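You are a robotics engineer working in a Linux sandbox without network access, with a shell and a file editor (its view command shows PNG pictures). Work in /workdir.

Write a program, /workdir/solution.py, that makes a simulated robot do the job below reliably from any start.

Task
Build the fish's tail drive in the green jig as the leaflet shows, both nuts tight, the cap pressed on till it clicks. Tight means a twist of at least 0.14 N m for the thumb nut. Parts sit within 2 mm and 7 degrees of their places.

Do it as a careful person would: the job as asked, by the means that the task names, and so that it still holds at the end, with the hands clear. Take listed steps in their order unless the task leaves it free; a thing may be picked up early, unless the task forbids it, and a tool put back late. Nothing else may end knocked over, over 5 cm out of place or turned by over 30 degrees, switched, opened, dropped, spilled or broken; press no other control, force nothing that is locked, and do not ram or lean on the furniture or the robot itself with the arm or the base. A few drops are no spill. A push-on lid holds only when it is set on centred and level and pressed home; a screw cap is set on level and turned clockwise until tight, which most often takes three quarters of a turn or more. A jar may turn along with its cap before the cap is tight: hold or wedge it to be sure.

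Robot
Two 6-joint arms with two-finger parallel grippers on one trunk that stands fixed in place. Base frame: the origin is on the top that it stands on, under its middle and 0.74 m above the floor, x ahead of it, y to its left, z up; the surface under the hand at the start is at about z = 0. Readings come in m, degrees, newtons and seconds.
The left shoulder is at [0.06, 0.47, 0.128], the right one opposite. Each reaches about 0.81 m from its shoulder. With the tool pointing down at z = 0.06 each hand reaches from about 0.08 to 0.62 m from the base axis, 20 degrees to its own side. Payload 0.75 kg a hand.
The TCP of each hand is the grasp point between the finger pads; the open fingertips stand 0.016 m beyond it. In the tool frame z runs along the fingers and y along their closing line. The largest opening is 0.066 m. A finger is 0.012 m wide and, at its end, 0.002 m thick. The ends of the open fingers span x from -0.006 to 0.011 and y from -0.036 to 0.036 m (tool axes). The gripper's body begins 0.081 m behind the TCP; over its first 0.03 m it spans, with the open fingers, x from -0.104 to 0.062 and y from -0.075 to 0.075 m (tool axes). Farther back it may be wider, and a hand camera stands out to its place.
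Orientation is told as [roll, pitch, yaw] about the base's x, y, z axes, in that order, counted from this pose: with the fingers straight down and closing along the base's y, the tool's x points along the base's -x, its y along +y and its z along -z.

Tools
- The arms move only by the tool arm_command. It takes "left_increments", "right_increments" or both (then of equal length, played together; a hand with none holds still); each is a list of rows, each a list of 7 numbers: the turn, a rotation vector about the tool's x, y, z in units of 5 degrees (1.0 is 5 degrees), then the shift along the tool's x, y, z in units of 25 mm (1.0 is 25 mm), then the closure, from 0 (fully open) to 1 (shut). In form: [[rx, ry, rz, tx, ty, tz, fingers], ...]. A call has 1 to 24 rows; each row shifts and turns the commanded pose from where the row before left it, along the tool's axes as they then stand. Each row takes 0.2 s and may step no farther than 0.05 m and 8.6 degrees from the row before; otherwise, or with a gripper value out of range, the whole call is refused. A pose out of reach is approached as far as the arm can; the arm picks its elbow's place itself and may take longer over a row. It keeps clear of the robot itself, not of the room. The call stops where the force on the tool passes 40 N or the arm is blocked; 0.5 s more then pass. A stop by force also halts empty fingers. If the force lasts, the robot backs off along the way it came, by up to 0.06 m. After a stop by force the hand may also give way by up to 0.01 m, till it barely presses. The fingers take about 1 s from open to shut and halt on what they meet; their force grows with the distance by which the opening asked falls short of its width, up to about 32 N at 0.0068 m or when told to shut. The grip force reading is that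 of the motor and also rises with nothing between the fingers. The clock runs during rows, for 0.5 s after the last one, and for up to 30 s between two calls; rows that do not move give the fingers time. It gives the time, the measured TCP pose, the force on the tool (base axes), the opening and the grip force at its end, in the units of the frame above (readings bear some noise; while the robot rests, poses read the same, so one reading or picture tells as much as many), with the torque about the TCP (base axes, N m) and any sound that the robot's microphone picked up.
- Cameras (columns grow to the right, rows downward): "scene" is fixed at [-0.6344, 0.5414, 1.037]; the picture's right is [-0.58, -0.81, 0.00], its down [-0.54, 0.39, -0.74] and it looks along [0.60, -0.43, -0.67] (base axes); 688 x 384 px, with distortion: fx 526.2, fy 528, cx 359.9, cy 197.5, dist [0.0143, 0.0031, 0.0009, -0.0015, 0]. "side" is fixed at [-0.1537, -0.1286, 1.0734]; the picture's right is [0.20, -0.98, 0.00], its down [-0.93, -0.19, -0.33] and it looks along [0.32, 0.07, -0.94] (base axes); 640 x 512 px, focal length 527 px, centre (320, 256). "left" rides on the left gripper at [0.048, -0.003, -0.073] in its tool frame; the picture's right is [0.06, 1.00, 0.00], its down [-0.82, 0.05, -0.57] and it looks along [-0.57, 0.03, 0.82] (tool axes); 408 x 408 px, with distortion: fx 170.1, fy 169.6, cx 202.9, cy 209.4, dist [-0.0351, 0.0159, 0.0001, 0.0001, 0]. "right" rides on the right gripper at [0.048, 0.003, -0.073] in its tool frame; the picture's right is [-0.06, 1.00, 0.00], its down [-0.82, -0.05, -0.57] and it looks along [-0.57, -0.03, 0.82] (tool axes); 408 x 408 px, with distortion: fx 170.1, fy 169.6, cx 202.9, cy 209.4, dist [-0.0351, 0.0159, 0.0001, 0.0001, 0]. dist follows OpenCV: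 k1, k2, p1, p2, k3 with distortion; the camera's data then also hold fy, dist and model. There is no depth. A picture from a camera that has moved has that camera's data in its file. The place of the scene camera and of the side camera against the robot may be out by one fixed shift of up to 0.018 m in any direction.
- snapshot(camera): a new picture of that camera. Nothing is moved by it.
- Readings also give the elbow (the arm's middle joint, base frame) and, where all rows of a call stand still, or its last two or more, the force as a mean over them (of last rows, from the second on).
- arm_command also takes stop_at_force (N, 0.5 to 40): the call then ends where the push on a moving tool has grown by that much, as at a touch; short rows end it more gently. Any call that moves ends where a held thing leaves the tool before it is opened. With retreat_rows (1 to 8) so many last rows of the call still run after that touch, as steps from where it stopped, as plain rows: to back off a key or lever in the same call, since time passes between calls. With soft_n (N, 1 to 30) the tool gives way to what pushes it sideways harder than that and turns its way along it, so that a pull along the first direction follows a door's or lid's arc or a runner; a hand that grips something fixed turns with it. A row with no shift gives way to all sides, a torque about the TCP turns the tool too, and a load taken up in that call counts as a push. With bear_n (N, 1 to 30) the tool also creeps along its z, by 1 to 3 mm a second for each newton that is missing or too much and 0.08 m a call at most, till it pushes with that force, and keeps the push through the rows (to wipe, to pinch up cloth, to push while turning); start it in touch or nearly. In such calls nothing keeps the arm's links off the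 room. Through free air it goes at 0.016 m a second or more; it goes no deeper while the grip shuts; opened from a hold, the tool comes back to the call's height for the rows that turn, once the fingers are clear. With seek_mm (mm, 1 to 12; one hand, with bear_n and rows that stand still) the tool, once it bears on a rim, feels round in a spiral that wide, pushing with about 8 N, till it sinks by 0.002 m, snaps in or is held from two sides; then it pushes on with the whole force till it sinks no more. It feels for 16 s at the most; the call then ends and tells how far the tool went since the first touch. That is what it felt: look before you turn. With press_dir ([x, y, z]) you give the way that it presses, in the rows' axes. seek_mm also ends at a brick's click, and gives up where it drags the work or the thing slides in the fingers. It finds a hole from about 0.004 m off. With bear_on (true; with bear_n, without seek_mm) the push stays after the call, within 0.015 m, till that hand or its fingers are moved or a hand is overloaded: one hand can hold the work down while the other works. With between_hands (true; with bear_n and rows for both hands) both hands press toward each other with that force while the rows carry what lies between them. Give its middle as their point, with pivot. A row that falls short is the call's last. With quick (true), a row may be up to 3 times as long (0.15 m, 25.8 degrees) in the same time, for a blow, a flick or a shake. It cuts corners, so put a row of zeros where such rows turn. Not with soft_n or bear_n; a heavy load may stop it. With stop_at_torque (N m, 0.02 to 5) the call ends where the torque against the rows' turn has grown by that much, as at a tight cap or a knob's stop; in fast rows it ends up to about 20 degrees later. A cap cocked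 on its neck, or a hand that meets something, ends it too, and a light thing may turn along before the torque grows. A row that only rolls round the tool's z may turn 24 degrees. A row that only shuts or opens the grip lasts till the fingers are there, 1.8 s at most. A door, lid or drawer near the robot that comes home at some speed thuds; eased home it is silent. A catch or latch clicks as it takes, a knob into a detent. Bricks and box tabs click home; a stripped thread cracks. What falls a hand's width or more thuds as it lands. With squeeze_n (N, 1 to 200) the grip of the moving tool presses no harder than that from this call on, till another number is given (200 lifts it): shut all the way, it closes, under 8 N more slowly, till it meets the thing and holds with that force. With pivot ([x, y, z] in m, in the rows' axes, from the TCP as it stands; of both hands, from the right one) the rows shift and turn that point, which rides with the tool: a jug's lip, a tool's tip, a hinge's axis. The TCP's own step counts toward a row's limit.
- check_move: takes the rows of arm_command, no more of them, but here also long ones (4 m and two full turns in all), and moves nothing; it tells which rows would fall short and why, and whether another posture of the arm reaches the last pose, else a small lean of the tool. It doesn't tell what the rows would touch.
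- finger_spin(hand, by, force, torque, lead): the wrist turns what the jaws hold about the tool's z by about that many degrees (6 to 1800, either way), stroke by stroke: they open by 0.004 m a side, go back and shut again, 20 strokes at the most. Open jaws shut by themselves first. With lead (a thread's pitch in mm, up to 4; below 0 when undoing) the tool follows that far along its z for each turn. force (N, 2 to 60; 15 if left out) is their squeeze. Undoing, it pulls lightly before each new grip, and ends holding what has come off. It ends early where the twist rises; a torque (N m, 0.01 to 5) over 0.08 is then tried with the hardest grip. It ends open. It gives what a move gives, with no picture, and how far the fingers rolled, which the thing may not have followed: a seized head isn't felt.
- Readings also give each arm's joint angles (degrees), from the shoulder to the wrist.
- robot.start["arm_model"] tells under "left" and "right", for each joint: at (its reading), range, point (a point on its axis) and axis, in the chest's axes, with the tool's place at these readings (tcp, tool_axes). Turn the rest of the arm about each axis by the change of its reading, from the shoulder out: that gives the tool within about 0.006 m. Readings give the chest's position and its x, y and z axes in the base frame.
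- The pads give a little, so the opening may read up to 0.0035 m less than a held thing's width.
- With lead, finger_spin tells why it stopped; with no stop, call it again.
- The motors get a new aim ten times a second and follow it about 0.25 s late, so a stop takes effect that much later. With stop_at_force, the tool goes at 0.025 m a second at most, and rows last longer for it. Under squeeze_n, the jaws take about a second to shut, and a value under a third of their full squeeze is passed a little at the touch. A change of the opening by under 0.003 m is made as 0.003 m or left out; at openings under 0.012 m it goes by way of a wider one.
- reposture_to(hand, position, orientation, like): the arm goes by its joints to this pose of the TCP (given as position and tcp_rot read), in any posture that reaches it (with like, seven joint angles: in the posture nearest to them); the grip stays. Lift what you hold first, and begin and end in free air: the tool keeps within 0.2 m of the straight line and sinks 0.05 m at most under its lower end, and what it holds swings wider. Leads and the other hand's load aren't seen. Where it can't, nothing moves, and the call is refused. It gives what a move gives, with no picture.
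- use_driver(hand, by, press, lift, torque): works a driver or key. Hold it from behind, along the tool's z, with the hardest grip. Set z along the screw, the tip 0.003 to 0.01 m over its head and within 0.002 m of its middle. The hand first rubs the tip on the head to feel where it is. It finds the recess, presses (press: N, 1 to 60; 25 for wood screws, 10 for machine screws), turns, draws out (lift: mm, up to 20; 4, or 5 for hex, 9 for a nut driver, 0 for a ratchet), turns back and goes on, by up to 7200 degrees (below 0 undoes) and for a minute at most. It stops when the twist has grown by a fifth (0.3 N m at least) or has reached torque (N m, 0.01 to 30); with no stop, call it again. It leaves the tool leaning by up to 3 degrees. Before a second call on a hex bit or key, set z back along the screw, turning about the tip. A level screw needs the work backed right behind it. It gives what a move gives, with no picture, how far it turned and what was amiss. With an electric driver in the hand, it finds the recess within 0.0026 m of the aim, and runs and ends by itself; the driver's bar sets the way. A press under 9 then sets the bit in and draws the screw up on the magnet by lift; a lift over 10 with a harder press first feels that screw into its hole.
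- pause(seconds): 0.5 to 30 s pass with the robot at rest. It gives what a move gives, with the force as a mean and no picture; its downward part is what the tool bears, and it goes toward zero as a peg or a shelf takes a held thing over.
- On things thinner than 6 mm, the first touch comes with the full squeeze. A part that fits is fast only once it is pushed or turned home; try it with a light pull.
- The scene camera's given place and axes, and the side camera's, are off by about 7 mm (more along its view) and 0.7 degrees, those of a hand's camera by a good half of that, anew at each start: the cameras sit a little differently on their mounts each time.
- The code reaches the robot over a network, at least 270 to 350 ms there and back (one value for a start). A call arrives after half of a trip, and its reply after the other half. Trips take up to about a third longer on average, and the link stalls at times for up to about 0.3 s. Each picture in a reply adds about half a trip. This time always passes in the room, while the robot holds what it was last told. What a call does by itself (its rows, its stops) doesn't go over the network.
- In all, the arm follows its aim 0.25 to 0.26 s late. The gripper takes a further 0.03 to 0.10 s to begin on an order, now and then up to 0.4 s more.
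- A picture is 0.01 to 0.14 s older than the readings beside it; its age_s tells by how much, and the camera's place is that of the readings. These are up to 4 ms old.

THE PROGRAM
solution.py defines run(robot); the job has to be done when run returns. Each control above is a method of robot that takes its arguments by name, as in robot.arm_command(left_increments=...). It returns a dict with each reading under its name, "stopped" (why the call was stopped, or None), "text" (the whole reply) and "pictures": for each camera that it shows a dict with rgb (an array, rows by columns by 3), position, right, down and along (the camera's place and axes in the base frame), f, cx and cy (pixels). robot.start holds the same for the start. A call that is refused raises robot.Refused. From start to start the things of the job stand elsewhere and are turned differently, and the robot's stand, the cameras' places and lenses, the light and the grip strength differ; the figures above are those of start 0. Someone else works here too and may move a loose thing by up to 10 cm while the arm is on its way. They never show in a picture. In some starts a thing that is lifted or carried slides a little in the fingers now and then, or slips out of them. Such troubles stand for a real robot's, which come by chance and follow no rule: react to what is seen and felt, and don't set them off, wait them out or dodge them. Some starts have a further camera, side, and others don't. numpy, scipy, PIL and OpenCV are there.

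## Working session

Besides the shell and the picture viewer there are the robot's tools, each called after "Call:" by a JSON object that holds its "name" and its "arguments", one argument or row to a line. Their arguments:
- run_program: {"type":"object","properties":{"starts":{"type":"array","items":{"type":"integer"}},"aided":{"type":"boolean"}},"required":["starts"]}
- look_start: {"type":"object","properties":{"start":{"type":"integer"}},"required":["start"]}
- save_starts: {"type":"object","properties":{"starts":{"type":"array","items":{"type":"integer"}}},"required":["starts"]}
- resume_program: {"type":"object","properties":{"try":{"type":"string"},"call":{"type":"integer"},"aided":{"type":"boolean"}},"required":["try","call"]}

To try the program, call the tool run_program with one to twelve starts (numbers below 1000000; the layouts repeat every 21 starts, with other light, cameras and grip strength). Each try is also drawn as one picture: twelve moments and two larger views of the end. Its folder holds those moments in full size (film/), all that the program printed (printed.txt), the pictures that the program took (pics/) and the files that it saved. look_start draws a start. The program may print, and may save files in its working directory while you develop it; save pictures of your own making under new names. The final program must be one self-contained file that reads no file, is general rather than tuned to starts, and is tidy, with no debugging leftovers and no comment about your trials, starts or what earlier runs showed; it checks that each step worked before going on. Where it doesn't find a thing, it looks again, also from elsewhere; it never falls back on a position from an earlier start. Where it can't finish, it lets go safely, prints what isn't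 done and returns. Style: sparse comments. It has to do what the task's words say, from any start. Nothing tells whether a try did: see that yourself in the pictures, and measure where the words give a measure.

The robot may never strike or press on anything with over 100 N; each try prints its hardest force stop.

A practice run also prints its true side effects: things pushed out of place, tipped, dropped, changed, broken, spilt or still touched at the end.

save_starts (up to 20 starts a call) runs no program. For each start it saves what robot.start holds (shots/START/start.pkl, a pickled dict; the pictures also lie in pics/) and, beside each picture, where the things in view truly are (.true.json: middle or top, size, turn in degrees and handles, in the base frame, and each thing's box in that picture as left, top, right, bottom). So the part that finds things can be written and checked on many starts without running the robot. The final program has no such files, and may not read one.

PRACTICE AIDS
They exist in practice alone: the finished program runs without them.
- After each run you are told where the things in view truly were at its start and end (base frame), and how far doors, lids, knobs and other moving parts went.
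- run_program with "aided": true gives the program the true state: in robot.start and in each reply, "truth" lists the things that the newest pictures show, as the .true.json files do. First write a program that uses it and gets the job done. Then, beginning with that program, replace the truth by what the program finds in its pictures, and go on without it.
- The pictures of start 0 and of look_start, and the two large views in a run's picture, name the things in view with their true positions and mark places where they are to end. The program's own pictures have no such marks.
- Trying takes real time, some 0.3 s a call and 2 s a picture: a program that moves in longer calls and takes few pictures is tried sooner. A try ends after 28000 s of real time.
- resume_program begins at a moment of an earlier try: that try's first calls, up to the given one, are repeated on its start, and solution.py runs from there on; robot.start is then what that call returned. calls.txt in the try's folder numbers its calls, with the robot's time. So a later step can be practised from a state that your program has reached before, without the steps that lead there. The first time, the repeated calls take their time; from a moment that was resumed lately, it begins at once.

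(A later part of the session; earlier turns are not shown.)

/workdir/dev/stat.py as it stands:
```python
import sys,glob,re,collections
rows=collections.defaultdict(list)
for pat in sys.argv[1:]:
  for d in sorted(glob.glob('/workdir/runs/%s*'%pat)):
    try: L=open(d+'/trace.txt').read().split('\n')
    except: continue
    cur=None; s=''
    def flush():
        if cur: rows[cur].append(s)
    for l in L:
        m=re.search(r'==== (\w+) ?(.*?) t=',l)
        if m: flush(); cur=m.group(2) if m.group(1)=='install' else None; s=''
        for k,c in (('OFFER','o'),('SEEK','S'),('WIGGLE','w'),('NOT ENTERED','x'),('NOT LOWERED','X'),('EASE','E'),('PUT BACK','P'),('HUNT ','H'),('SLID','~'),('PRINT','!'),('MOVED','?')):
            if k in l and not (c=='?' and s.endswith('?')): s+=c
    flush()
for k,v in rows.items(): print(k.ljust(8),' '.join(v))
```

```bash
cd /workdir; python dev/stat.py 062; grep -h "SEEK\|sync moved\|BERTH\|plan \|PRINT\|!!\|ROOM" runs/062_start237/trace.txt | cut -c1-200; echo; sed -n '/install fin/,$p' runs/062_start239/trace.txt | cut -c1-220; grep -h "SEEK\|sync moved\|PRINT" runs/062_start239/trace.txt | cut -c1-200; grep -ho "seated [a-z]*.*col [0-9.]*" runs/062*/trace.txt | awk '{print $2,$NF}' | tr '\n' ' '
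```

```text
chassis  owSw o
crown    ?Ho o
motor    P! ow o
middle   o o
sector   o o
bridge   owxowxowxowxoww ow
nut 1    oxo ! o
nut 2    ow o
arm      o ow
cap      o o
fin      o o
[53] plan chassis cost 0.4 left yaw 0 lean 0 width 52
[82]    sync moved [-0.1  0.   0. ] F before [  4.  -17.9   7.1]
[82]    SEEK went [ 0.8  1.  -1.4] F [-0.1  2.1 -1.9]
[95] plan crown cost 0.4 left yaw -45 lean 0 width 10
[104] plan crown cost 0.4 left yaw -45 lean 0 width 10
[176] plan motor cost 12.5 left yaw 90 lean 8 width 38
[192]   BERTH [ 52.7 129.1   0. ] yaw -26.2 tilt 0.0 cpu 0
[198] PRINT the motor has to be taken anew; trying again
[199] plan motor cost 0.4 left yaw 0 lean 0 width 20
[242] plan middle cost 0.4 left yaw -75 lean 0 width 10
[274] plan sector cost 0.7 right yaw 90 lean 0 width 13
[303] plan bridge cost 0.7 right yaw 180 lean 0 width 24
[393] plan nut 1 cost 1.5 right yaw 0 lean 16 width 21
[570] plan nut 2 cost 0.4 right yaw 105 lean 0 width 21
[732] plan arm cost 0.6 right yaw 180 lean 8 width 16
[760] plan cap cost 0.4 right yaw 60 lean 0 width 14
[803]    !! snap 
[809] plan fin cost 0.6 right yaw 0 lean 0 width 3

[732] ==== install fin t=1557 cpu 137 mem 397
[733] plan fin cost 0.5 left yaw 180 lean 0 width 3
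[738]  loose fin pic 102 share 0.73 moved [-4.2  5.7  0.   0.   0.  -1. ] [-32.4 265.1  12. ] yaw 77.0 tilt 0.0 TRUTH [-30. 267.] yaw 257 tilt 0 z [ 12. 177.]
[742]  loose fin pic 103 share 0.63 moved [ 0.1 -0.2 -0.   0.   0.  -0.2] [-32.2 265.2  12. ] yaw 76.8 tilt 0.0 TRUTH [-30. 267.] yaw 257 tilt 0 z [ 12. 177.]
[746]  held fin pic 104 share 0.65 change [ 0.2 -0.1 -0.   0.  -0.1  0.1  0.5] gap 2.2 TRUTH [-29. 266.] yaw 257 tilt 0 z [ 37. 202.]
[751]   OFFER [0. 0.]
[752]  works fin pic 105 shares [0.59 0.68 0.9  0.63] tool [ 0.8 -0.6  0.4 -0.2 -0.2 -0. ] first [ 0.4 -0.3 -0.1 -0.3 -0.1  0.1  0.5] off [ 0.9  2.  20.7 -0.5  0.1  0.5]
[753]    offset [ 1.3 18. ] xy [-0.6  1.1] F [-1.1  6.2 -4.7]
[755]    offset [ 2.  19.6] xy [0.1 2. ] F [-0.6  7.7 -4.4]
[757]    offset [ 1.7 19.5] xy [ 0.4 -1.6] F [ 1.3 -5.9  3.6]
[759]  works fin pic 106 shares [0.56 0.69 0.91 0.48] tool [ 0.3 -0.9  0.3 -0.3 -0.1 -0.1] first [-0.  -0.1  0.  -0.1 -0.1 -0.1  0.6] off [-0.7 -0.4  6.9 -0.2  0.   0.5]
[759]    offset [1.  6.9] xy [0.7 0.4] F [ 0.4 -3.3 -1.2]
[761]  works fin pic 107 shares [0.45 0.72 0.93 0.6 ] tool [-0.  -0.5  0.3 -0.2 -0.  -0.1] first [ 0.  -0.5 -0.  -0.3 -0.1 -0.1  1.1] off [-0.1  0.8 -2.   0.  -0.1  0.3]
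[761]    offset [ 1.  -1.9] xy [ 0.2 -0.8] F [ 2.  -9.9  6.1]
[770]  seated fin pic 108 shares [0.81 0.7  0.84 0.92] tool [ 0.7 -0.1  0.9 -0.   0.1 -0. ] col 0.99 off [-0.8 -0.2 -2.2 -1.1 -0.2 -0.5] TRUTH [136. -16.] yaw 1 tilt 0 z [ 55. 220.]
[770]  CHECK fin 0.0 TRUTH [136. -16.] yaw 1 tilt 0 z [ 55. 220.]
[770] STATE fin call 770 t=1649
[770] END ok
[292] PRINT the left arm stopped: left hand out of reach, approached as far as the arm can; trying again
chassis 0.91 crown 0.98 motor 0.97 motor 0.99 middle 0.97 sector 0.99 bridge 0.89 nut 0.92 nut 0.92 nut 0.96 nut 0.94 nut 0.98 nut 0.87 arm 0.99 cap 0.83 cap 0.88 cap 0.89 fin 1.00 chassis 0.91 crown 0.92 motor 0.99 middle 0.90 sector 0.99 bridge 0.95 nut 0.93 nut 0.96 nut 0.97 nut 0.94 nut 0.96 nut 0.95 arm 0.99 cap 0.87 cap 0.91 cap 0.87 fin 0.99 
```

```bash
cd /workdir; sed -n '/install nut 1/,/STATE nut1/p' runs/062_start239/trace.txt | cut -c1-220; echo; sed -n '/install bridge/,/STATE bridge/p' runs/062_start237/trace.txt | cut -c1-200
```

```text
[287] ==== install nut 1 t=682 cpu 96 mem 374
[287] plan nut 1 cost 2.5 left yaw -30 lean 16 width 21
[292] PRINT the left arm stopped: left hand out of reach, approached as far as the arm can; trying again
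[293] ==== install nut 1 t=703 cpu 99 mem 374
[293] plan nut 1 cost 2.9 left yaw -30 lean 24 width 21
[297]  loose nut 1 pic 69 share 0.65 moved [-0.2 -1.3 -0.3  0.   0.   1.3] [-48.5 138.5  -0.3] yaw 1.3 tilt 0.0 TRUTH [-46. 140.] yaw 26 tilt 0 z [ 0. 16.]
[301]  loose nut 1 pic 70 share 0.42 moved [-0.1 -0.1 -0.   0.   0.  -0.6] [-48.6 138.4  -0.4] yaw 0.7 tilt 0.0 TRUTH [-46. 140.] yaw 26 tilt 0 z [ 0. 16.]
[305]  held nut 1 pic 71 share 0.83 change [-0.3  0.2 -0.1  0.5  0.9  0.2  0.4] gap 19.4 TRUTH [-45. 141.] yaw 25 tilt 0 z [23. 39.]
[309]   OFFER [0. 0.]
[310]  works nut 1 pic 72 shares [0.65 0.7  0.74 0.75] tool [-0.5  1.   0.5  0.4 -0.   0.1] first [ 0.1 -0.   0.1 -0.  -0.1  0.2 -0.7] off [ 1.1  1.  12.1 -0.6 -0.2 15.4]
[311]    offset [ 0.5 10.3] xy [-0.1  0.5] F [ 0.9 -6.9 -0.2]
[312]    offset [0.9 4.2] xy [0.2 0.9] F [  2.  -10.2   1.2]
[314]  works nut 1 pic 73 shares [0.63 0.68 0.68 0.83] tool [-0.5  1.3  0.6  0.7 -0.   0.3] first [-0.2  0.2 -0.   0.3  0.4 -0.  -0.7] off [ 1.6  0.3 -0.3 -0.2  0.3 14.6]
[314]    offset [ 1.6 -0.3] xy [-0.3  1.6] F [ 0.8 -4.5 -1.3]
[320]  seated nut 1 pic 74 shares [0.9  0.63 0.85 0.83] tool [-0.2  0.6  0.8 -0.1 -0.  -0.2] col 0.93 off [ 0.   0.1  0.  -0.7  1.  15.2] TRUTH [ 136. -120.] yaw 122 tilt 0 z [51. 67.]
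[320]  CHECK nut 1 0.0 TRUTH [ 136. -120.] yaw 122 tilt 0 z [51. 67.]
[320] STATE nut1 call 320 t=765

[303] ==== install bridge t=675 cpu 96 mem 391
[303] plan bridge cost 0.7 right yaw 180 lean 0 width 24
[308]  loose bridge pic 65 share 0.39 moved [-0.3 -0.3  0.3  0.   0.  -0.1] [  89.3 -125.1   12.3] yaw -69.1 tilt 0.0 TRUTH [  93. -124.] yaw -69 tilt 0 z [12. 18.]
[312]  loose bridge pic 66 share 0.42 moved [-0.4 -0.2  0.1  0.   0.   0. ] [  89.  -124.8   12.4] yaw -69.1 tilt 0.0 TRUTH [  93. -124.] yaw -69 tilt 0 z [12. 18.]
[316]  held bridge pic 67 share 0.35 change [-0.   0.  -0.  -0.1  0.5 -0.   0.1] gap 23.0 TRUTH [  94. -124.] yaw -69 tilt 0 z [36. 43.]
[320]   OFFER [0. 0.]
[321]  works bridge pic 68 shares [0.62 0.83 0.79 0.2 ] tool [-0.3  1.3  0.1  0.6  0.2  0.1] first [ 0.  -0.   0.  -0.1 -0.9 -0.   0.2] off [ 0.  -0.7 31.7  0.4 -1.3  0.5]
[322]    offset [ 1.1 20.4] xy [-0.8 -0.2] F [-1.1 -2.8 -3.2]
[324]    offset [ 1.3 22.5] xy [-0.2  1.2] F [ 3.2 13.4  1. ]
[326]    offset [ 1.2 20.9] xy [-0.7 -1. ] F [ 1.4  2.7 -1.7]
[328]  works bridge pic 69 shares [0.72 0.83 0.81 0.54] tool [ 0.4 -0.   0.1  0.3  0.   0. ] first [ 0.5 -0.3 -0.7 -0.2  1.9 -0.3  2.3] off [ 0.1  0.5 16.4 -0.6  2.1 -0.3]
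[328]    offset [ 0.9 19. ] xy [ 0.5 -0.1] F [1.  8.1 2.6]
[328]    WIGGLE
[330]  works bridge pic 70 shares [0.71 0.82 0.81 0.49] tool [-0.1  0.6  0.3  0.6  0.2  0.1] first [ 0.  -0.  -0.1 -0.2  0.1  0.   2.1] off [-1.  -0.9 18.9 -0.1  0.2  0.3]
[330]    offset [ 1.4 19.1] xy [-0.7  0.9] F [ 2.2 11.   2.2]
[330]    NOT ENTERED
[331]   OFFER [0. 0.]
[332]  works bridge pic 71 shares [0.58 0.8  0.75 0.15] tool [-0.   1.1  0.2  0.8  0.1  0. ] first [-0.6  0.3  0.7 -0.  -1.7  0.2  0.4] off [-2.9 -1.  35.1  0.1 -1.5  0.7]
[333]    offset [ 1.  21.7] xy [-0.7 -0.6] F [-1.5 -8.2 -4. ]
[335]    offset [ 0.4 22. ] xy [ 0.2 -0.2] F [1.3 6.3 0.2]
[337]  works bridge pic 72 shares [0.72 0.82 0.79 0.49] tool [0.1 0.3 0.3 0.5 0.  0. ] first [ 0.4 -0.2 -0.7  0.2  2.2 -0.2  2.2] off [-0.1  1.2 16.9 -0.2  2.2 -0.7]
[337]    offset [ 2.2 19.5] xy [1.4 0.1] F [-1.2  2.9  0.6]
[337]    WIGGLE
[339]  works bridge pic 73 shares [0.72 0.82 0.85 0.51] tool [ 0.1  0.3 -0.1  0.4  0.2  0.1] first [ 0.2 -0.1 -0.3  0.1  0.8 -0.1  2.3] off [ 1.2 -0.2 17.1 -0.1  0.5  0. ]
[339]    offset [ 1.2 17.8] xy [-0.1 -1.2] F [-2.1 -9.6 -3.9]
[339]    NOT ENTERED
[340]   OFFER [1. 0.]
[341]  works bridge pic 74 shares [0.63 0.81 0.8  0.26] tool [-0.1  1.   0.3  0.7  0.1  0.1] first [-0.3  0.1  0.3 -0.1 -0.7  0.1  1.6] off [ 0.4 -0.3 31.9  0.1 -0.3  0.2]
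[342]    offset [ 1.2 20.4] xy [-0.1 -1.2] F [-2.3 -7.4 -4.9]
[344]    offset [ 1.7 25.5] xy [0.8 1.3] F [ 0.3  1.9 -0.5]
[346]    offset [ 1.4 26.1] xy [1.  0.9] F [ -2.5 -12.1  -3.1]
[348]  works bridge pic 75 shares [0.74 0.82 0.83 0.6 ] tool [-0.1  0.6  0.2  0.5  0.1  0. ] first [ 0.  -0.  -0.2  0.1  1.6 -0.   1.9] off [-2.1  1.1 17.4 -0.2  1.6 -0.2]
[348]    offset [ 2.6 19.4] xy [1.3 2.1] F [0.9 9.  2.2]
[348]    WIGGLE
[350]  works bridge pic 76 shares [0.69 0.81 0.82 0.54] tool [0.3 0.3 0.2 0.6 0.2 0.1] first [-0.   0.  -0.   0.  -0.1 -0.   1.5] off [-0.5 -0.7 17.3  0.1 -0.2  0.1]
[350]    offset [ 0.8 17.5] xy [-0.5  0.5] F [ 0.4 -0.4 -1.7]
[350]    NOT ENTERED
[351]   OFFER [-1.  0.]
[352]  works bridge pic 77 shares [0.68 0.78 0.8  0.21] tool [ 0.7  1.  -0.5  0.5  0.2  0. ] first [-0.5  0.3  0.6 -0.1 -1.3  0.2 -0.3] off [-2.1 -1.  36.9 -0.2 -1.5  0.6]
[353]    offset [ 1.3 21.2] xy [-0.5  1.1] F [ 2.6 12.1 -0.4]
[355]    offset [ 1.3 23.6] xy [1.1 0.3] F [ 2.4 12.6  1.1]
[357]    offset [ 1.  26.3] xy [0.9 0.5] F [-0.2 -1.6 -0.2]
[359]  works bridge pic 78 shares [0.72 0.82 0.82 0.44] tool [-0.1  0.6  0.2  0.6  0.2  0.1] first [ 0.5 -0.3 -0.7  0.1  2.2 -0.2  1.7] off [-0.8  0.7 16.3  0.2  2.4 -0.5]
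[359]    offset [ 1.7 19.2] xy [0.9 0.8] F [-0.8 -3.7 -1.8]
[359]    WIGGLE
[361]  works bridge pic 79 shares [0.72 0.82 0.83 0.7 ] tool [ 0.1  0.2 -0.   0.4  0.2  0.1] first [-0.1  0.1  0.1  0.1 -0.4  0.1  1.1] off [ 0.8 -1.1 16.  -0.3 -0.6 -0.3]
[361]    offset [ 1.6 16.7] xy [-1.  -0.8] F [-1.1 -5.9 -4.2]
[361]    NOT ENTERED
[362]   OFFER [0. 0.]
[363]  works bridge pic 80 shares [0.69 0.79 0.79 0.22] tool [-0.1  0.6  0.3  0.6  0.1  0.2] first [-0.5  0.2  0.5 -0.1 -1.3  0.2 -0.3] off [-1.9 -1.  37.  -0.2 -1.7  0.1]
[364]    offset [ 2.  19.8] xy [-0.8  1.8] F [ 2.2  6.  -0.9]
[366]    offset [ 1.4 24.7] xy [-0.5  1.3] F [-1.5 -6.5 -3.3]
[368]    offset [ 1.  22.3] xy [0.5 0.9] F [-1.1 -3.8 -2.7]
[370]  works bridge pic 81 shares [0.72 0.82 0.84 0.58] tool [-0.1  0.4 -0.   0.6  0.1  0.1] first [ 0.6 -0.3 -0.7 -0.   1.8 -0.3  1.5] off [ 0.9  0.1 15.1 -0.2  1.7 -0.2]
[370]    offset [ 1.1 17.2] xy [ 0.2 -0.9] F [ 0.   2.7 -1.1]
[370]    WIGGLE
[372]  works bridge pic 82 shares [0.73 0.84 0.82 0.64] tool [-0.   0.1  0.1  0.3  0.1  0. ] first [-0.1  0.1  0.1  0.2 -0.4  0.1  1.1] off [ 0.4 -0.6 10.3 -0.3 -0.6  0.1]
[372]    offset [ 0.8 11.1] xy [-0.5 -0.4] F [ 4.  19.4  0.4]
[374]  works bridge pic 83 shares [0.78 0.81 0.72 0.74] tool [ 0.3 -0.4  0.1  0.2  0.  -0.1] first [ 0.1 -0.1 -0.2  0.3  0.8 -0.   1.8] off [-0.3 -0.1  0.5  0.1  0.9 -0.1]
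[374]    offset [0.4 1.6] xy [-0.1  0.3] F [ 1.1  3.1 -1. ]
[374]    WIGGLE
[376]  works bridge pic 84 shares [0.76 0.79 0.67 0.74] tool [ 0.4 -0.2  0.3  0.2  0.   0. ] first [-0.  -0.  -0.1  0.2  1.4 -0.   1.5] off [-0.1  0.4 -0.4  0.1  1.5 -0.4]
[376]    offset [0.8 1.4] xy [0.4 0.1] F [ 4.6 19.4  3.8]
[382]  seated bridge pic 85 shares [0.85 0.85 0.82 0.78] tool [-0.5 -0.1 -0.1  0.1  0.4  0. ] col 0.89 off [ 0.   0.4  0.3 -2.   0.4  0.1] TRUTH [166.  51.] yaw -90 tilt 0 z [39. 45.]
[382]  CHECK bridge 0.0 TRUTH [166.  51.] yaw -90 tilt 0 z [39. 45.]
[382] STATE bridge call 382 t=882
```

Call:
{"name": "run_program", "arguments": {
  "starts": [244,249,250],
  "aided": true
}}

```text
start 244: the program ran to its end; ended at 1514 s after 721 calls; force stops 0; side effects: none; picture: runs/063_start244/film.png
truly, at the start (base frame, m): drive chassis middle [0.226, 0.297, 0.024], turned -105.0 degrees; drive motor middle [0.088, 0.126, 0.008], turned 177.0 degrees; crown gear middle [0.183, 0.138, 0.008], turned 172.0 degrees; middle gear middle [0.244, 0.064, 0.008], turned -118.0 degrees; sector gear middle [0.259, -0.09, 0.017], turned -17.0 degrees; gear bridge middle [0.026, -0.171, 0.015], turned -82.0 degrees; fin arm middle [0.166, -0.327, 0.011], turned -14.0 degrees; tail fin middle [0.256, -0.372, 0.095], turned 0.0 degrees; thumb nut middle [0.098, -0.304, 0.008], turned 68.0 degrees; thumb nut middle [0.244, -0.184, 0.008], turned -166.0 degrees; shaft cap middle [0.304, -0.218, 0.007], turned 158.0 degrees; fin stand middle [0.256, -0.372, 0.012], turned -90.0 degrees; bridge rest middle [0.027, -0.174, 0.006], turned -82.0 degrees
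truly, at the end (base frame, m): drive chassis middle [0.165, -0.05, 0.034], turned -90.0 degrees; drive motor middle [0.165, -0.009, 0.022], turned -90.0 degrees; crown gear middle [0.165, -0.038, 0.022], turned 160.0 degrees; middle gear middle [0.165, -0.057, 0.03], turned -130.0 degrees; sector gear middle [0.165, -0.083, 0.046], turned -91.0 degrees; gear bridge middle [0.164, -0.05, 0.042], turned -90.0 degrees; fin arm middle [0.164, -0.085, 0.058], turned -91.0 degrees; tail fin middle [0.164, -0.085, 0.137], turned -91.0 degrees; thumb nut middle [0.165, -0.121, 0.053], turned 74.0 degrees; thumb nut middle [0.165, 0.021, 0.053], turned -153.0 degrees; shaft cap middle [0.165, -0.085, 0.062], turned 142.0 degrees; fin stand middle [0.256, -0.373, 0.012], turned -90.0 degrees
finished

start 249: the program ran to its end; ended at 1235 s after 489 calls; force stops 0; side effects: none; picture: runs/063_start249/film.png
truly, at the start (base frame, m): drive chassis middle [0.244, 0.276, 0.024], turned -136.0 degrees; drive motor middle [0.076, 0.261, 0.008], turned -25.0 degrees; crown gear middle [0.014, 0.107, 0.008], turned 166.0 degrees; middle gear middle [0.063, 0.11, 0.008], turned -51.0 degrees; sector gear middle [0.31, -0.012, 0.017], turned 32.0 degrees; gear bridge middle [0.072, -0.175, 0.015], turned -82.0 degrees; fin arm middle [0.167, -0.21, 0.011], turned 178.0 degrees; tail fin middle [0.291, -0.318, 0.095], turned -32.0 degrees; thumb nut middle [0.245, -0.016, 0.008], turned 18.0 degrees; thumb nut middle [0.316, 0.111, 0.008], turned -151.0 degrees; shaft cap middle [0.139, -0.287, 0.007], turned 2.0 degrees; leaflet middle [0.501, -0.042, 0.133], turned -88.0 degrees; fin stand middle [0.291, -0.318, 0.012], turned -122.0 degrees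; bridge rest middle [0.072, -0.177, 0.006], turned -82.0 degrees
truly, at the end (base frame, m): drive chassis middle [0.165, 0.001, 0.034], turned -90.0 degrees; drive motor middle [0.164, 0.042, 0.022], turned -90.0 degrees; crown gear middle [0.165, 0.013, 0.022], turned -122.0 degrees; middle gear middle [0.165, -0.007, 0.03], turned -48.0 degrees; sector gear middle [0.165, -0.032, 0.046], turned -90.0 degrees; gear bridge middle [0.165, 0.001, 0.042], turned -90.0 degrees; fin arm middle [0.167, -0.21, 0.011], turned 178.0 degrees; tail fin middle [0.291, -0.318, 0.095], turned -32.0 degrees; thumb nut middle [0.245, -0.016, 0.008], turned 18.0 degrees; thumb nut middle [0.262, -0.096, 0.01], turned -110.0 degrees; shaft cap middle [0.139, -0.287, 0.007], turned 2.0 degrees; fin stand middle [0.291, -0.318, 0.012], turned -122.0 degrees; bridge rest middle [0.072, -0.177, 0.006], turned -82.0 degrees
the left arm stopped: stopped in row 7 (left hand): the held thing left the tool; the commanded pose is now the measured one; trying again
the chassis fell beside its seat; trying again
the left arm stopped: left hand out of reach, approached as far as the arm can; trying again
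the left arm stopped: stopped in row 9 (left hand): the held thing left the tool; the commanded pose is now the measured one; trying again
the nut 1 fell beside its seat; trying again
the fingers did not close on the nut 1; trying again
the nut 1 is not between the fingers; trying again
the nut 1 does not show clearly; trying again
the nut 1 is not between the fingers; trying again
FAILED at install nut 1 Trouble('it did not work out in six tries')

start 250: the program ran to its end; ended at 1476 s after 696 calls; force stops 0; side effects: none; picture: runs/063_start250/film.png
truly, at the start (base frame, m): drive chassis middle [0.099, 0.176, 0.024], turned 36.0 degrees; drive motor middle [0.31, 0.039, 0.008], turned -53.0 degrees; crown gear middle [0.252, -0.062, 0.008], turned 164.0 degrees; middle gear middle [0.243, 0.24, 0.008], turned 47.0 degrees; sector gear middle [0.25, 0.006, 0.017], turned 89.0 degrees; gear bridge middle [0.05, -0.183, 0.015], turned -92.0 degrees; fin arm middle [0.129, -0.289, 0.011], turned -118.0 degrees; tail fin middle [0.282, -0.356, 0.095], turned 6.0 degrees; thumb nut middle [0.349, -0.124, 0.008], turned -169.0 degrees; thumb nut middle [0.387, -0.21, 0.008], turned 112.0 degrees; shaft cap middle [0.444, -0.234, 0.007], turned -110.0 degrees; leaflet middle [0.466, 0.123, 0.133], turned -97.0 degrees; fin stand middle [0.282, -0.356, 0.012], turned -84.0 degrees; bridge rest middle [0.05, -0.186, 0.006], turned -92.0 degrees
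truly, at the end (base frame, m): drive chassis middle [0.165, -0.05, 0.034], turned -90.0 degrees; drive motor middle [0.166, -0.009, 0.022], turned -90.0 degrees; crown gear middle [0.165, -0.038, 0.022], turned 177.0 degrees; middle gear middle [0.165, -0.058, 0.03], turned 38.0 degrees; sector gear middle [0.165, -0.082, 0.046], turned -93.0 degrees; gear bridge middle [0.165, -0.05, 0.042], turned -90.0 degrees; fin arm middle [0.166, -0.084, 0.058], turned 87.0 degrees; tail fin middle [0.165, -0.084, 0.137], turned -93.0 degrees; thumb nut middle [0.165, -0.121, 0.053], turned 163.0 degrees; thumb nut middle [0.165, 0.021, 0.053], turned 162.0 degrees; shaft cap middle [0.165, -0.084, 0.062], turned -63.0 degrees; fin stand middle [0.282, -0.357, 0.012], turned -84.0 degrees; leaflet middle [0.466, 0.123, 0.133], turned -97.0 degrees; bridge rest middle [0.05, -0.186, 0.006], turned -92.0 degrees
finished
```

```bash
cd /workdir; python dev/stat.py 063; sed -n '/install chassis/,/STATE chassis/p' runs/063_start249/trace.txt | cut -c1-200; grep -n "SLID\|PRINT" runs/063_start249/trace.txt | cut -c1-200; sed -n '/install nut 1/,$p' runs/063_start249/trace.txt | cut -c1-200 | head -70
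```

```text
chassis  o ! H! o o
crown    o ! o o
motor    ow owS o
middle   o o o
sector   Ho Ho o
bridge   owwwXoww owww ow
nut 1    o ! H! ?! HHH! HHHHHHHH! HHH! o
nut 2    o oxo
arm      ?Ho o
cap      o o
fin      o o
[55] ==== install chassis t=151 cpu 33 mem 331
[55] plan chassis cost 0.5 left yaw 0 lean 0 width 52
[61]  loose chassis pic 22 share 0.80 moved [-0.7 -0.7 -0.   0.   0.   0.4] [240.3 277.1  -0. ] yaw -136.1 tilt 0.0 TRUTH [244. 276.] yaw -136 tilt 0 z [ 0. 47.]
[65]  loose chassis pic 23 share 0.57 moved [ 0.1 -0.1  0.2  0.   0.   0. ] [240.1 277.1   0.2] yaw -136.0 tilt 0.0 TRUTH [244. 276.] yaw -136 tilt 0 z [ 0. 47.]
[69]  held chassis pic 24 share 0.60 change [-0.1  0.  -0.  -0.4  0.1  0.2 -0. ] gap 51.3 TRUTH [245. 275.] yaw -136 tilt 0 z [25. 72.]
[70]    !!  stopped in row 7 (left hand): the held thing left the tool; the commanded pose is now the measured one
[70] PRINT the left arm stopped: stopped in row 7 (left hand): the held thing left the tool; the commanded pose is now the measured one; trying again
[73] ==== install chassis t=212 cpu 37 mem 366
[73]  HUNT chassis
[77]  HUNTED chassis [231.6 282.6   0. ] yaw -132.0 tilt 0.0 TRUTH [236. 282.] yaw -132 tilt 0 z [ 0. 47.]
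[77] PRINT the chassis fell beside its seat; trying again
[77] ==== install chassis t=222 cpu 38 mem 366
[77] plan chassis cost 0.5 left yaw 0 lean 0 width 52
[82]  loose chassis pic 27 share 0.80 moved [-1.6  0.1  0.1  0.   0.  -0.7] [232.8 283.8   0.1] yaw -132.7 tilt 0.0 TRUTH [236. 282.] yaw -132 tilt 0 z [ 0. 47.]
[86]  loose chassis pic 28 share 0.55 moved [-0.  -0.1  0.1  0.   0.  -0. ] [232.7 283.9   0.1] yaw -132.7 tilt 0.0 TRUTH [236. 282.] yaw -132 tilt 0 z [ 0. 47.]
[90]  held chassis pic 29 share 0.61 change [-0.1  0.  -0.  -0.3  0.1 -0.1  0. ] gap 51.3 TRUTH [236. 282.] yaw -132 tilt 0 z [25. 72.]
[93]   OFFER [0. 0.]
[94]  works chassis pic 30 shares [0.4  0.72] tool [-0.2  0.  -0.3  0.1 -0.1 -0.2] first [-0.1  0.  -0.1 -0.   0.  -0.   0. ] off [-0.6  1.  13.9 -0.   0.1  0.4]
[95]    offset [0.7 7.5] xy [-0.2 -0.6] F [ 0.8 -2.3 -2.3]
[97]    offset [0.9 9.5] xy [0.6 0.3] F [ 1.8 -3.4 -0.9]
[99]    offset [0.6 7.4] xy [0.5 0.2] F [-1.2  2.8 -2.3]
[101]  works chassis pic 31 shares [0.41 0.69] tool [ 0.1  0.   0.   0.6  0.1 -0.1] first [ 0.  -0.   0.   0.   0.1  0.  -0. ] off [ 0.5 -0.2  3.  -0.5  0.4 -0.1]
[101]    offset [0.6 3.6] xy [-0.2 -0.5] F [ 2.  -6.8  0.2]
[103]  works chassis pic 32 shares [0.48 0.75] tool [-0.  -0.2  0.   0.1  0.1 -0. ] first [-0.  -0.  -0.  -0.1 -0.   0.  -0. ] off [0.4 0.1 0.8 0.3 0.2 0.4]
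[103]    offset [0.7 1.1] xy [ 0.1 -0.4] F [ 1.4 -5.5  0.7]
[110]  seated chassis pic 33 shares [0.73 0.76] tool [-0.3  0.2 -0.3  0.1  0.2  0. ] col 0.91 off [0.3 0.1 0.4 0.1 0.1 0.4] TRUTH [165.  -1.] yaw -90 tilt 0 z [10. 57.]
[110]  CHECK chassis 0.0 TRUTH [165.  -1.] yaw -90 tilt 0 z [10. 57.]
[110] STATE chassis call 110 t=304
9:[70] PRINT the left arm stopped: stopped in row 7 (left hand): the held thing left the tool; the commanded pose is now the measured one; trying again
13:[77] PRINT the chassis fell beside its seat; trying again
33:[116] PRINT the left arm stopped: left hand out of reach, approached as far as the arm can; trying again
135:[305] PRINT the left arm stopped: stopped in row 9 (left hand): the held thing left the tool; the commanded pose is now the measured one; trying again
142:[319] PRINT the nut 1 fell beside its seat; trying again
149:[333] PRINT the fingers did not close on the nut 1; trying again
166:[370] PRINT the nut 1 is not between the fingers; trying again
200:[447] PRINT the nut 1 does not show clearly; trying again
218:[486] PRINT the nut 1 is not between the fingers; trying again
[289] ==== install nut 1 t=733 cpu 107 mem 391
[289] plan nut 1 cost 0.4 left yaw -60 lean 0 width 21
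[295]  loose nut 1 pic 75 share 0.71 moved [-0.  -0.5 -0.   0.   0.   0.3] [312.5 112.2  -0. ] yaw 0.3 tilt 0.0 TRUTH [316. 111.] yaw -151 tilt 0 z [ 0. 16.]
[299]  loose nut 1 pic 76 share 0.66 moved [0.4 0.2 0.  0.  0.  0.9] [313.  112.4   0. ] yaw 1.2 tilt 0.0 TRUTH [316. 111.] yaw -151 tilt 0 z [ 0. 16.]
[303]  held nut 1 pic 77 share 0.66 change [-0.   0.1 -0.3 -0.9 -0.4  0.5  0.2] gap 18.6 TRUTH [315. 111.] yaw -151 tilt 0 z [25. 41.]
[305]    !!  stopped in row 9 (left hand): the held thing left the tool; the commanded pose is now the measured one
[305] PRINT the left arm stopped: stopped in row 9 (left hand): the held thing left the tool; the commanded pose is now the measured one; trying again
[308] ==== install nut 1 t=778 cpu 109 mem 391
[311]  seated nut 1 pic 78 shares [0.05 0.72 0.51 0.8 ] tool [-0.1 -0.2 -0.3 -0.   0.1  0.1] col 0.00 off [ 0.   0.1  5.5 -0.   0.  77. ] TRUTH [245. -16.] yaw 18 tilt 0 z [ 0. 16.]
[315]  seated nut 1 pic 79 shares [0.42 0.68 0.54 0.83] tool [ 0.   0.3 -0.   0.2  0.1  0.1] col 0.01 off [ 0.   0.1 -4.2 -0.1  0.4 76.3] TRUTH [245. -16.] yaw 18 tilt 0 z [ 0. 16.]
[315]  CHECK nut 1 None TRUTH [245. -16.] yaw 18 tilt 0 z [ 0. 16.]
[315]  HUNT nut 1
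[319]  HUNTED nut 1 [257.1 -97.3   0. ] yaw 0.0 tilt 0.0 TRUTH [263. -99.] yaw -87 tilt 90 z [ 0. 19.]
[319] PRINT the nut 1 fell beside its seat; trying again
[319] ==== install nut 1 t=807 cpu 112 mem 391
[319] plan nut 1 cost 0.6 right yaw 60 lean 8 width 21
[326]  loose nut 1 pic 82 share 0.30 moved [-0.4 -0.9 -0.3  0.   0.  -0.1] [256.7 -98.1  -0.3] yaw -0.1 tilt 0.0 TRUTH [263. -99.] yaw -87 tilt 90 z [ 0. 19.]
[330]  loose nut 1 pic 83 share 0.31 moved [-0.5 -0.   0.3  0.   0.   2. ] [256.2 -98.2   0. ] yaw 1.9 tilt 0.0 TRUTH [263. -99.] yaw -87 tilt 90 z [ 0. 19.]
[332]    ?? MOVED nut [263. -99.  10.] [263. -95.  10.] tilt 89
[333]   SHUT FAILED gap 15.4
[333] PRINT the fingers did not close on the nut 1; trying again
[334] ==== install nut 1 t=842 cpu 114 mem 391
[334] plan nut 1 cost 0.6 right yaw 75 lean 8 width 21
[338]  loose nut 1 NOT SEEN pic 84 TRUTH [262. -96.] yaw -110 tilt 90 z [ 0. 19.]
[338]  HUNT nut 1
[343]  HUNTED nut 1 [256.  -93.4   0. ] yaw 0.0 tilt 0.0 TRUTH [262. -96.] yaw -110 tilt 90 z [ 0. 19.]
[343] plan nut 1 cost 0.6 right yaw 45 lean 8 width 21
[347]  loose nut 1 NOT SEEN pic 87 TRUTH [262. -96.] yaw -110 tilt 90 z [ 0. 19.]
[347]  HUNT nut 1
[352]  HUNTED nut 1 [256.5 -92.8   0. ] yaw 0.0 tilt 0.0 TRUTH [262. -96.] yaw -110 tilt 90 z [ 0. 19.]
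[352] plan nut 1 cost 0.7 right yaw 90 lean 8 width 21
[356]  loose nut 1 NOT SEEN pic 90 TRUTH [262. -96.] yaw -110 tilt 90 z [ 0. 19.]
[356]  HUNT nut 1
[361]  HUNTED nut 1 [256.5 -92.6   0. ] yaw 0.0 tilt 0.0 TRUTH [262. -96.] yaw -110 tilt 90 z [ 0. 19.]
[361] plan nut 1 cost 0.7 right yaw 30 lean 8 width 21
[366]  loose nut 1 pic 93 share 0.24 moved [-1.6 -1.7  0.1  0.   0.   0.8] [254.9 -94.3   0.1] yaw 0.8 tilt 0.0 TRUTH [262. -96.] yaw -110 tilt 90 z [ 0. 19.]
[370]  loose nut 1 NOT SEEN pic 94 TRUTH [262. -96.] yaw -110 tilt 90 z [ 0. 19.]
[370] PRINT the nut 1 is not between the fingers; trying again
[371] ==== install nut 1 t=930 cpu 119 mem 391
[371] plan nut 1 cost 0.7 right yaw 105 lean 8 width 21
[375]  loose nut 1 NOT SEEN pic 95 TRUTH [262. -96.] yaw -110 tilt 90 z [ 0. 19.]
[375]  HUNT nut 1
[380]  HUNTED nut 1 [257.6 -92.8   0. ] yaw 0.0 tilt 0.0 TRUTH [262. -96.] yaw -110 tilt 90 z [ 0. 19.]
[380] plan nut 1 cost 0.7 right yaw 15 lean 8 width 21
[385]  loose nut 1 NOT SEEN pic 98 TRUTH [262. -96.] yaw -110 tilt 90 z [ 0. 19.]
[385]  HUNT nut 1
[390]  HUNTED nut 1 [256.7 -93.3   0. ] yaw 0.0 tilt 0.0 TRUTH [262. -96.] yaw -110 tilt 90 z [ 0. 19.]
[390] plan nut 1 cost 0.7 right yaw 120 lean 8 width 21
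[394]  loose nut 1 NOT SEEN pic 101 TRUTH [262. -96.] yaw -110 tilt 90 z [ 0. 19.]
[394]  HUNT nut 1
[399]  HUNTED nut 1 [256.9 -94.3   0. ] yaw 0.0 tilt 0.0 TRUTH [262. -96.] yaw -110 tilt 90 z [ 0. 19.]
[399] plan nut 1 cost 0.7 right yaw 0 lean 8 width 21
[404]  loose nut 1 NOT SEEN pic 104 TRUTH [262. -96.] yaw -110 tilt 90 z [ 0. 19.]
[404]  HUNT nut 1
[409]  HUNTED nut 1 [256.4 -92.9   0. ] yaw 0.0 tilt 0.0 TRUTH [262. -96.] yaw -110 tilt 90 z [ 0. 19.]
[409] plan nut 1 cost 0.7 right yaw 135 lean 8 width 21
[413]  loose nut 1 NOT SEEN pic 107 TRUTH [262. -96.] yaw -110 tilt 90 z [ 0. 19.]
[413]  HUNT nut 1
[418]  HUNTED nut 1 [256.1 -93.    0. ] yaw 0.0 tilt 0.0 TRUTH [262. -96.] yaw -110 tilt 90 z [ 0. 19.]
[418] plan nut 1 cost 0.8 right yaw -15 lean 8 width 21
[423]  loose nut 1 NOT SEEN pic 110 TRUTH [262. -96.] yaw -110 tilt 90 z [ 0. 19.]
[423]  HUNT nut 1
[428]  HUNTED nut 1 [256.6 -93.1   0. ] yaw 0.0 tilt 0.0 TRUTH [262. -96.] yaw -110 tilt 90 z [ 0. 19.]
[428] plan nut 1 cost 0.8 right yaw 150 lean 8 width 21
[432]  loose nut 1 NOT SEEN pic 113 TRUTH [262. -96.] yaw -110 tilt 90 z [ 0. 19.]
[432]  HUNT nut 1
[437]  HUNTED nut 1 [256.5 -92.8   0. ] yaw 0.0 tilt 0.0 TRUTH [262. -96.] yaw -110 tilt 90 z [ 0. 19.]
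[437] plan nut 1 cost 0.8 right yaw -30 lean 8 width 21
[442]  loose nut 1 NOT SEEN pic 116 TRUTH [262. -96.] yaw -110 tilt 90 z [ 0. 19.]
[442]  HUNT nut 1
```

```bash
cd /workdir; for d in runs/0[4-6]*; do if [ -f $d/trace.txt ]; then a=$(grep -c "SLID" $d/trace.txt); b=$(grep -c "!!.*left the tool" $d/trace.txt); c=$(grep -c "==== install" $d/trace.txt); m=$(grep -c "has slipped" $d/trace.txt); echo -n "$(basename $d | sed 's/start//'):i$c,s$a,d$b,m$m  "; fi; done; echo; grep -l "left the tool" runs/*/calls.txt runs/*/printed.txt runs/*/trace.txt 2>/dev/null | cut -d/ -f2 | sort -u; grep -B3 -A1 "left the tool" runs/*205/trace.txt | cut -c1-200 | head -20; ls runs/063_start249; grep -i "trouble\|slip" runs/063_start249/calls.txt | head
```

```text
049_126:i1,s0,d0,m0  049_129:i1,s0,d0,m0  050_126:i3,s0,d0,m0  050_129:i7,s0,d0,m0  051_147:i1,s0,d0,m0  051_148:i1,s0,d0,m0  051_149:i1,s0,d0,m0  051_150:i1,s0,d0,m0  051_151:i1,s0,d0,m0  051_152:i1,s0,d0,m0  052_147:i1,s0,d0,m0  052_148:i5,s0,d0,m0  052_149:i8,s0,d0,m0  052_150:i6,s1,d0,m0  052_151:i11,s1,d0,m0  052_152:i3,s1,d0,m0  055_168:i11,s1,d0,m0  055_170:i11,s0,d0,m0  055_173:i11,s0,d0,m0  055_176:i1,s0,d0,m0  055_177:i11,s0,d0,m0  055_180:i11,s1,d0,m0  055_184:i7,s0,d0,m0  055_185:i9,s0,d0,m0  056_190:i4,s0,d0,m0  056_192:i2,s0,d0,m0  056_195:i2,s0,d0,m0  056_196:i2,s0,d0,m0  056_197:i2,s0,d0,m0  056_199:i2,s0,d0,m0  056_202:i2,s0,d0,m0  056_205:i5,s0,d1,m0  056_206:i2,s0,d0,m0  057_205:i12,s0,d1,m0  057_206:i11,s1,d0,m0  059_216:i8,s0,d0,m0  059_217:i12,s0,d0,m0  059_218:i16,s0,d0,m0  059_220:i11,s0,d0,m0  059_223:i11,s1,d0,m0  059_224:i11,s1,d0,m0  059_228:i12,s0,d0,m0  059_229:i11,s0,d0,m0  059_230:i11,s1,d0,m0  062_237:i12,s0,d0,m0  062_239:i12,s0,d0,m0  063_244:i11,s0,d0,m0  063_249:i15,s0,d2,m0  063_250:i11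,s0,d0,m0  
039_start46
056_start205
057_start205
063_start249
runs/056_start205/trace.txt-[114]  loose crown pic 34 share 0.82 moved [-0.7 -2.3 -0.   0.   0.  -1.3] [330.1 -58.2   0.4] yaw -0.5 tilt 0.0 TRUTH [333. -55.] yaw 150 tilt 0 z [ 0. 16.]
runs/056_start205/trace.txt-[118]  loose crown pic 35 share 0.66 moved [ 0.3  0.4 -0.   0.   0.  -0. ] [330.5 -57.8   0.4] yaw -0.5 tilt 0.0 TRUTH [333. -55.] yaw 150 tilt 0 z [ 0. 16.]
runs/056_start205/trace.txt-[120]  loose crown pic 36 share 0.64 moved [-0.  -0.2  0.   0.   0.  -0. ] [330.4 -58.    0.4] yaw -0.6 tilt 0.0 TRUTH [333. -55.] yaw 150 tilt 0 z [ 0. 16.]
runs/056_start205/trace.txt:[122]    !!  stopped in row 3 (right hand): the held thing left the tool; the commanded pose is now the measured one
runs/056_start205/trace.txt:[122] PRINT the right arm stopped: stopped in row 3 (right hand): the held thing left the tool; the commanded pose is now the measured one; trying again
runs/056_start205/trace.txt-[125] ==== install crown t=337 cpu 63 mem 369
--
runs/057_start205/trace.txt-[306]    roll 300 ->149.0 twist 0.03 
runs/057_start205/trace.txt-[313]    roll 300 ->149.0 twist 0.00 
runs/057_start205/trace.txt-[322]    roll 300 ->149.4 twist 0.00 
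runs/057_start205/trace.txt:[327]    !!  stopped in row 1 (left hand): the held thing left the tool; the commanded pose is now the measured one
runs/057_start205/trace.txt-[327]    ?? MOVED nut [164.  21.  59.] [166.  20.  56.] tilt 0
runs/057_start205/trace.txt:[327] PRINT the left arm stopped: stopped in row 1 (left hand): the held thing left the tool; the commanded pose is now the measured one; trying again
runs/057_start205/trace.txt-[330] ==== tighten nut 1 t=809 cpu 110 mem 389
calls.txt
film
film.png
log.pkl
ov_022.jpg
ov_023.jpg
ov_024.jpg
ov_027.jpg
ov_028.jpg
ov_029.jpg
ov_030.jpg
ov_031.jpg
ov_032.jpg
ov_033.jpg
ov_034.jpg
ov_035.jpg
ov_036.jpg
ov_037.jpg
ov_038.jpg
ov_039.jpg
ov_040.jpg
ov_041.jpg
ov_042.jpg
ov_043.jpg
ov_044.jpg
ov_045.jpg
ov_046.jpg
ov_047.jpg
ov_048.jpg
ov_049.jpg
ov_050.jpg
ov_051.jpg
ov_052.jpg
ov_053.jpg
ov_054.jpg
ov_058.jpg
ov_059.jpg
ov_060.jpg
ov_061.jpg
ov_062.jpg
ov_063.jpg
ov_064.jpg
ov_065.jpg
ov_066.jpg
ov_067.jpg
ov_068.jpg
ov_069.jpg
ov_070.jpg
ov_071.jpg
ov_072.jpg
ov_073.jpg
ov_074.jpg
ov_075.jpg
ov_076.jpg
ov_077.jpg
ov_078.jpg
ov_079.jpg
ov_082.jpg
ov_083.jpg
ov_093.jpg
ov_128.jpg
ov_129.jpg
pics
printed.txt
solution.py
state_bridge.pkl
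state_chassis.pkl
state_crown.pkl
state_middle.pkl
state_motor.pkl
state_sector.pkl
state_stock.pkl
trace.txt
```

```bash
cd /workdir; rm -rf dev/src_063; cp -r src dev/src_063; du -sh runs; df -h . | tail -1
```

```text
5.4G	runs
/dev/vda        252G  7.1G   75G   9% /
```

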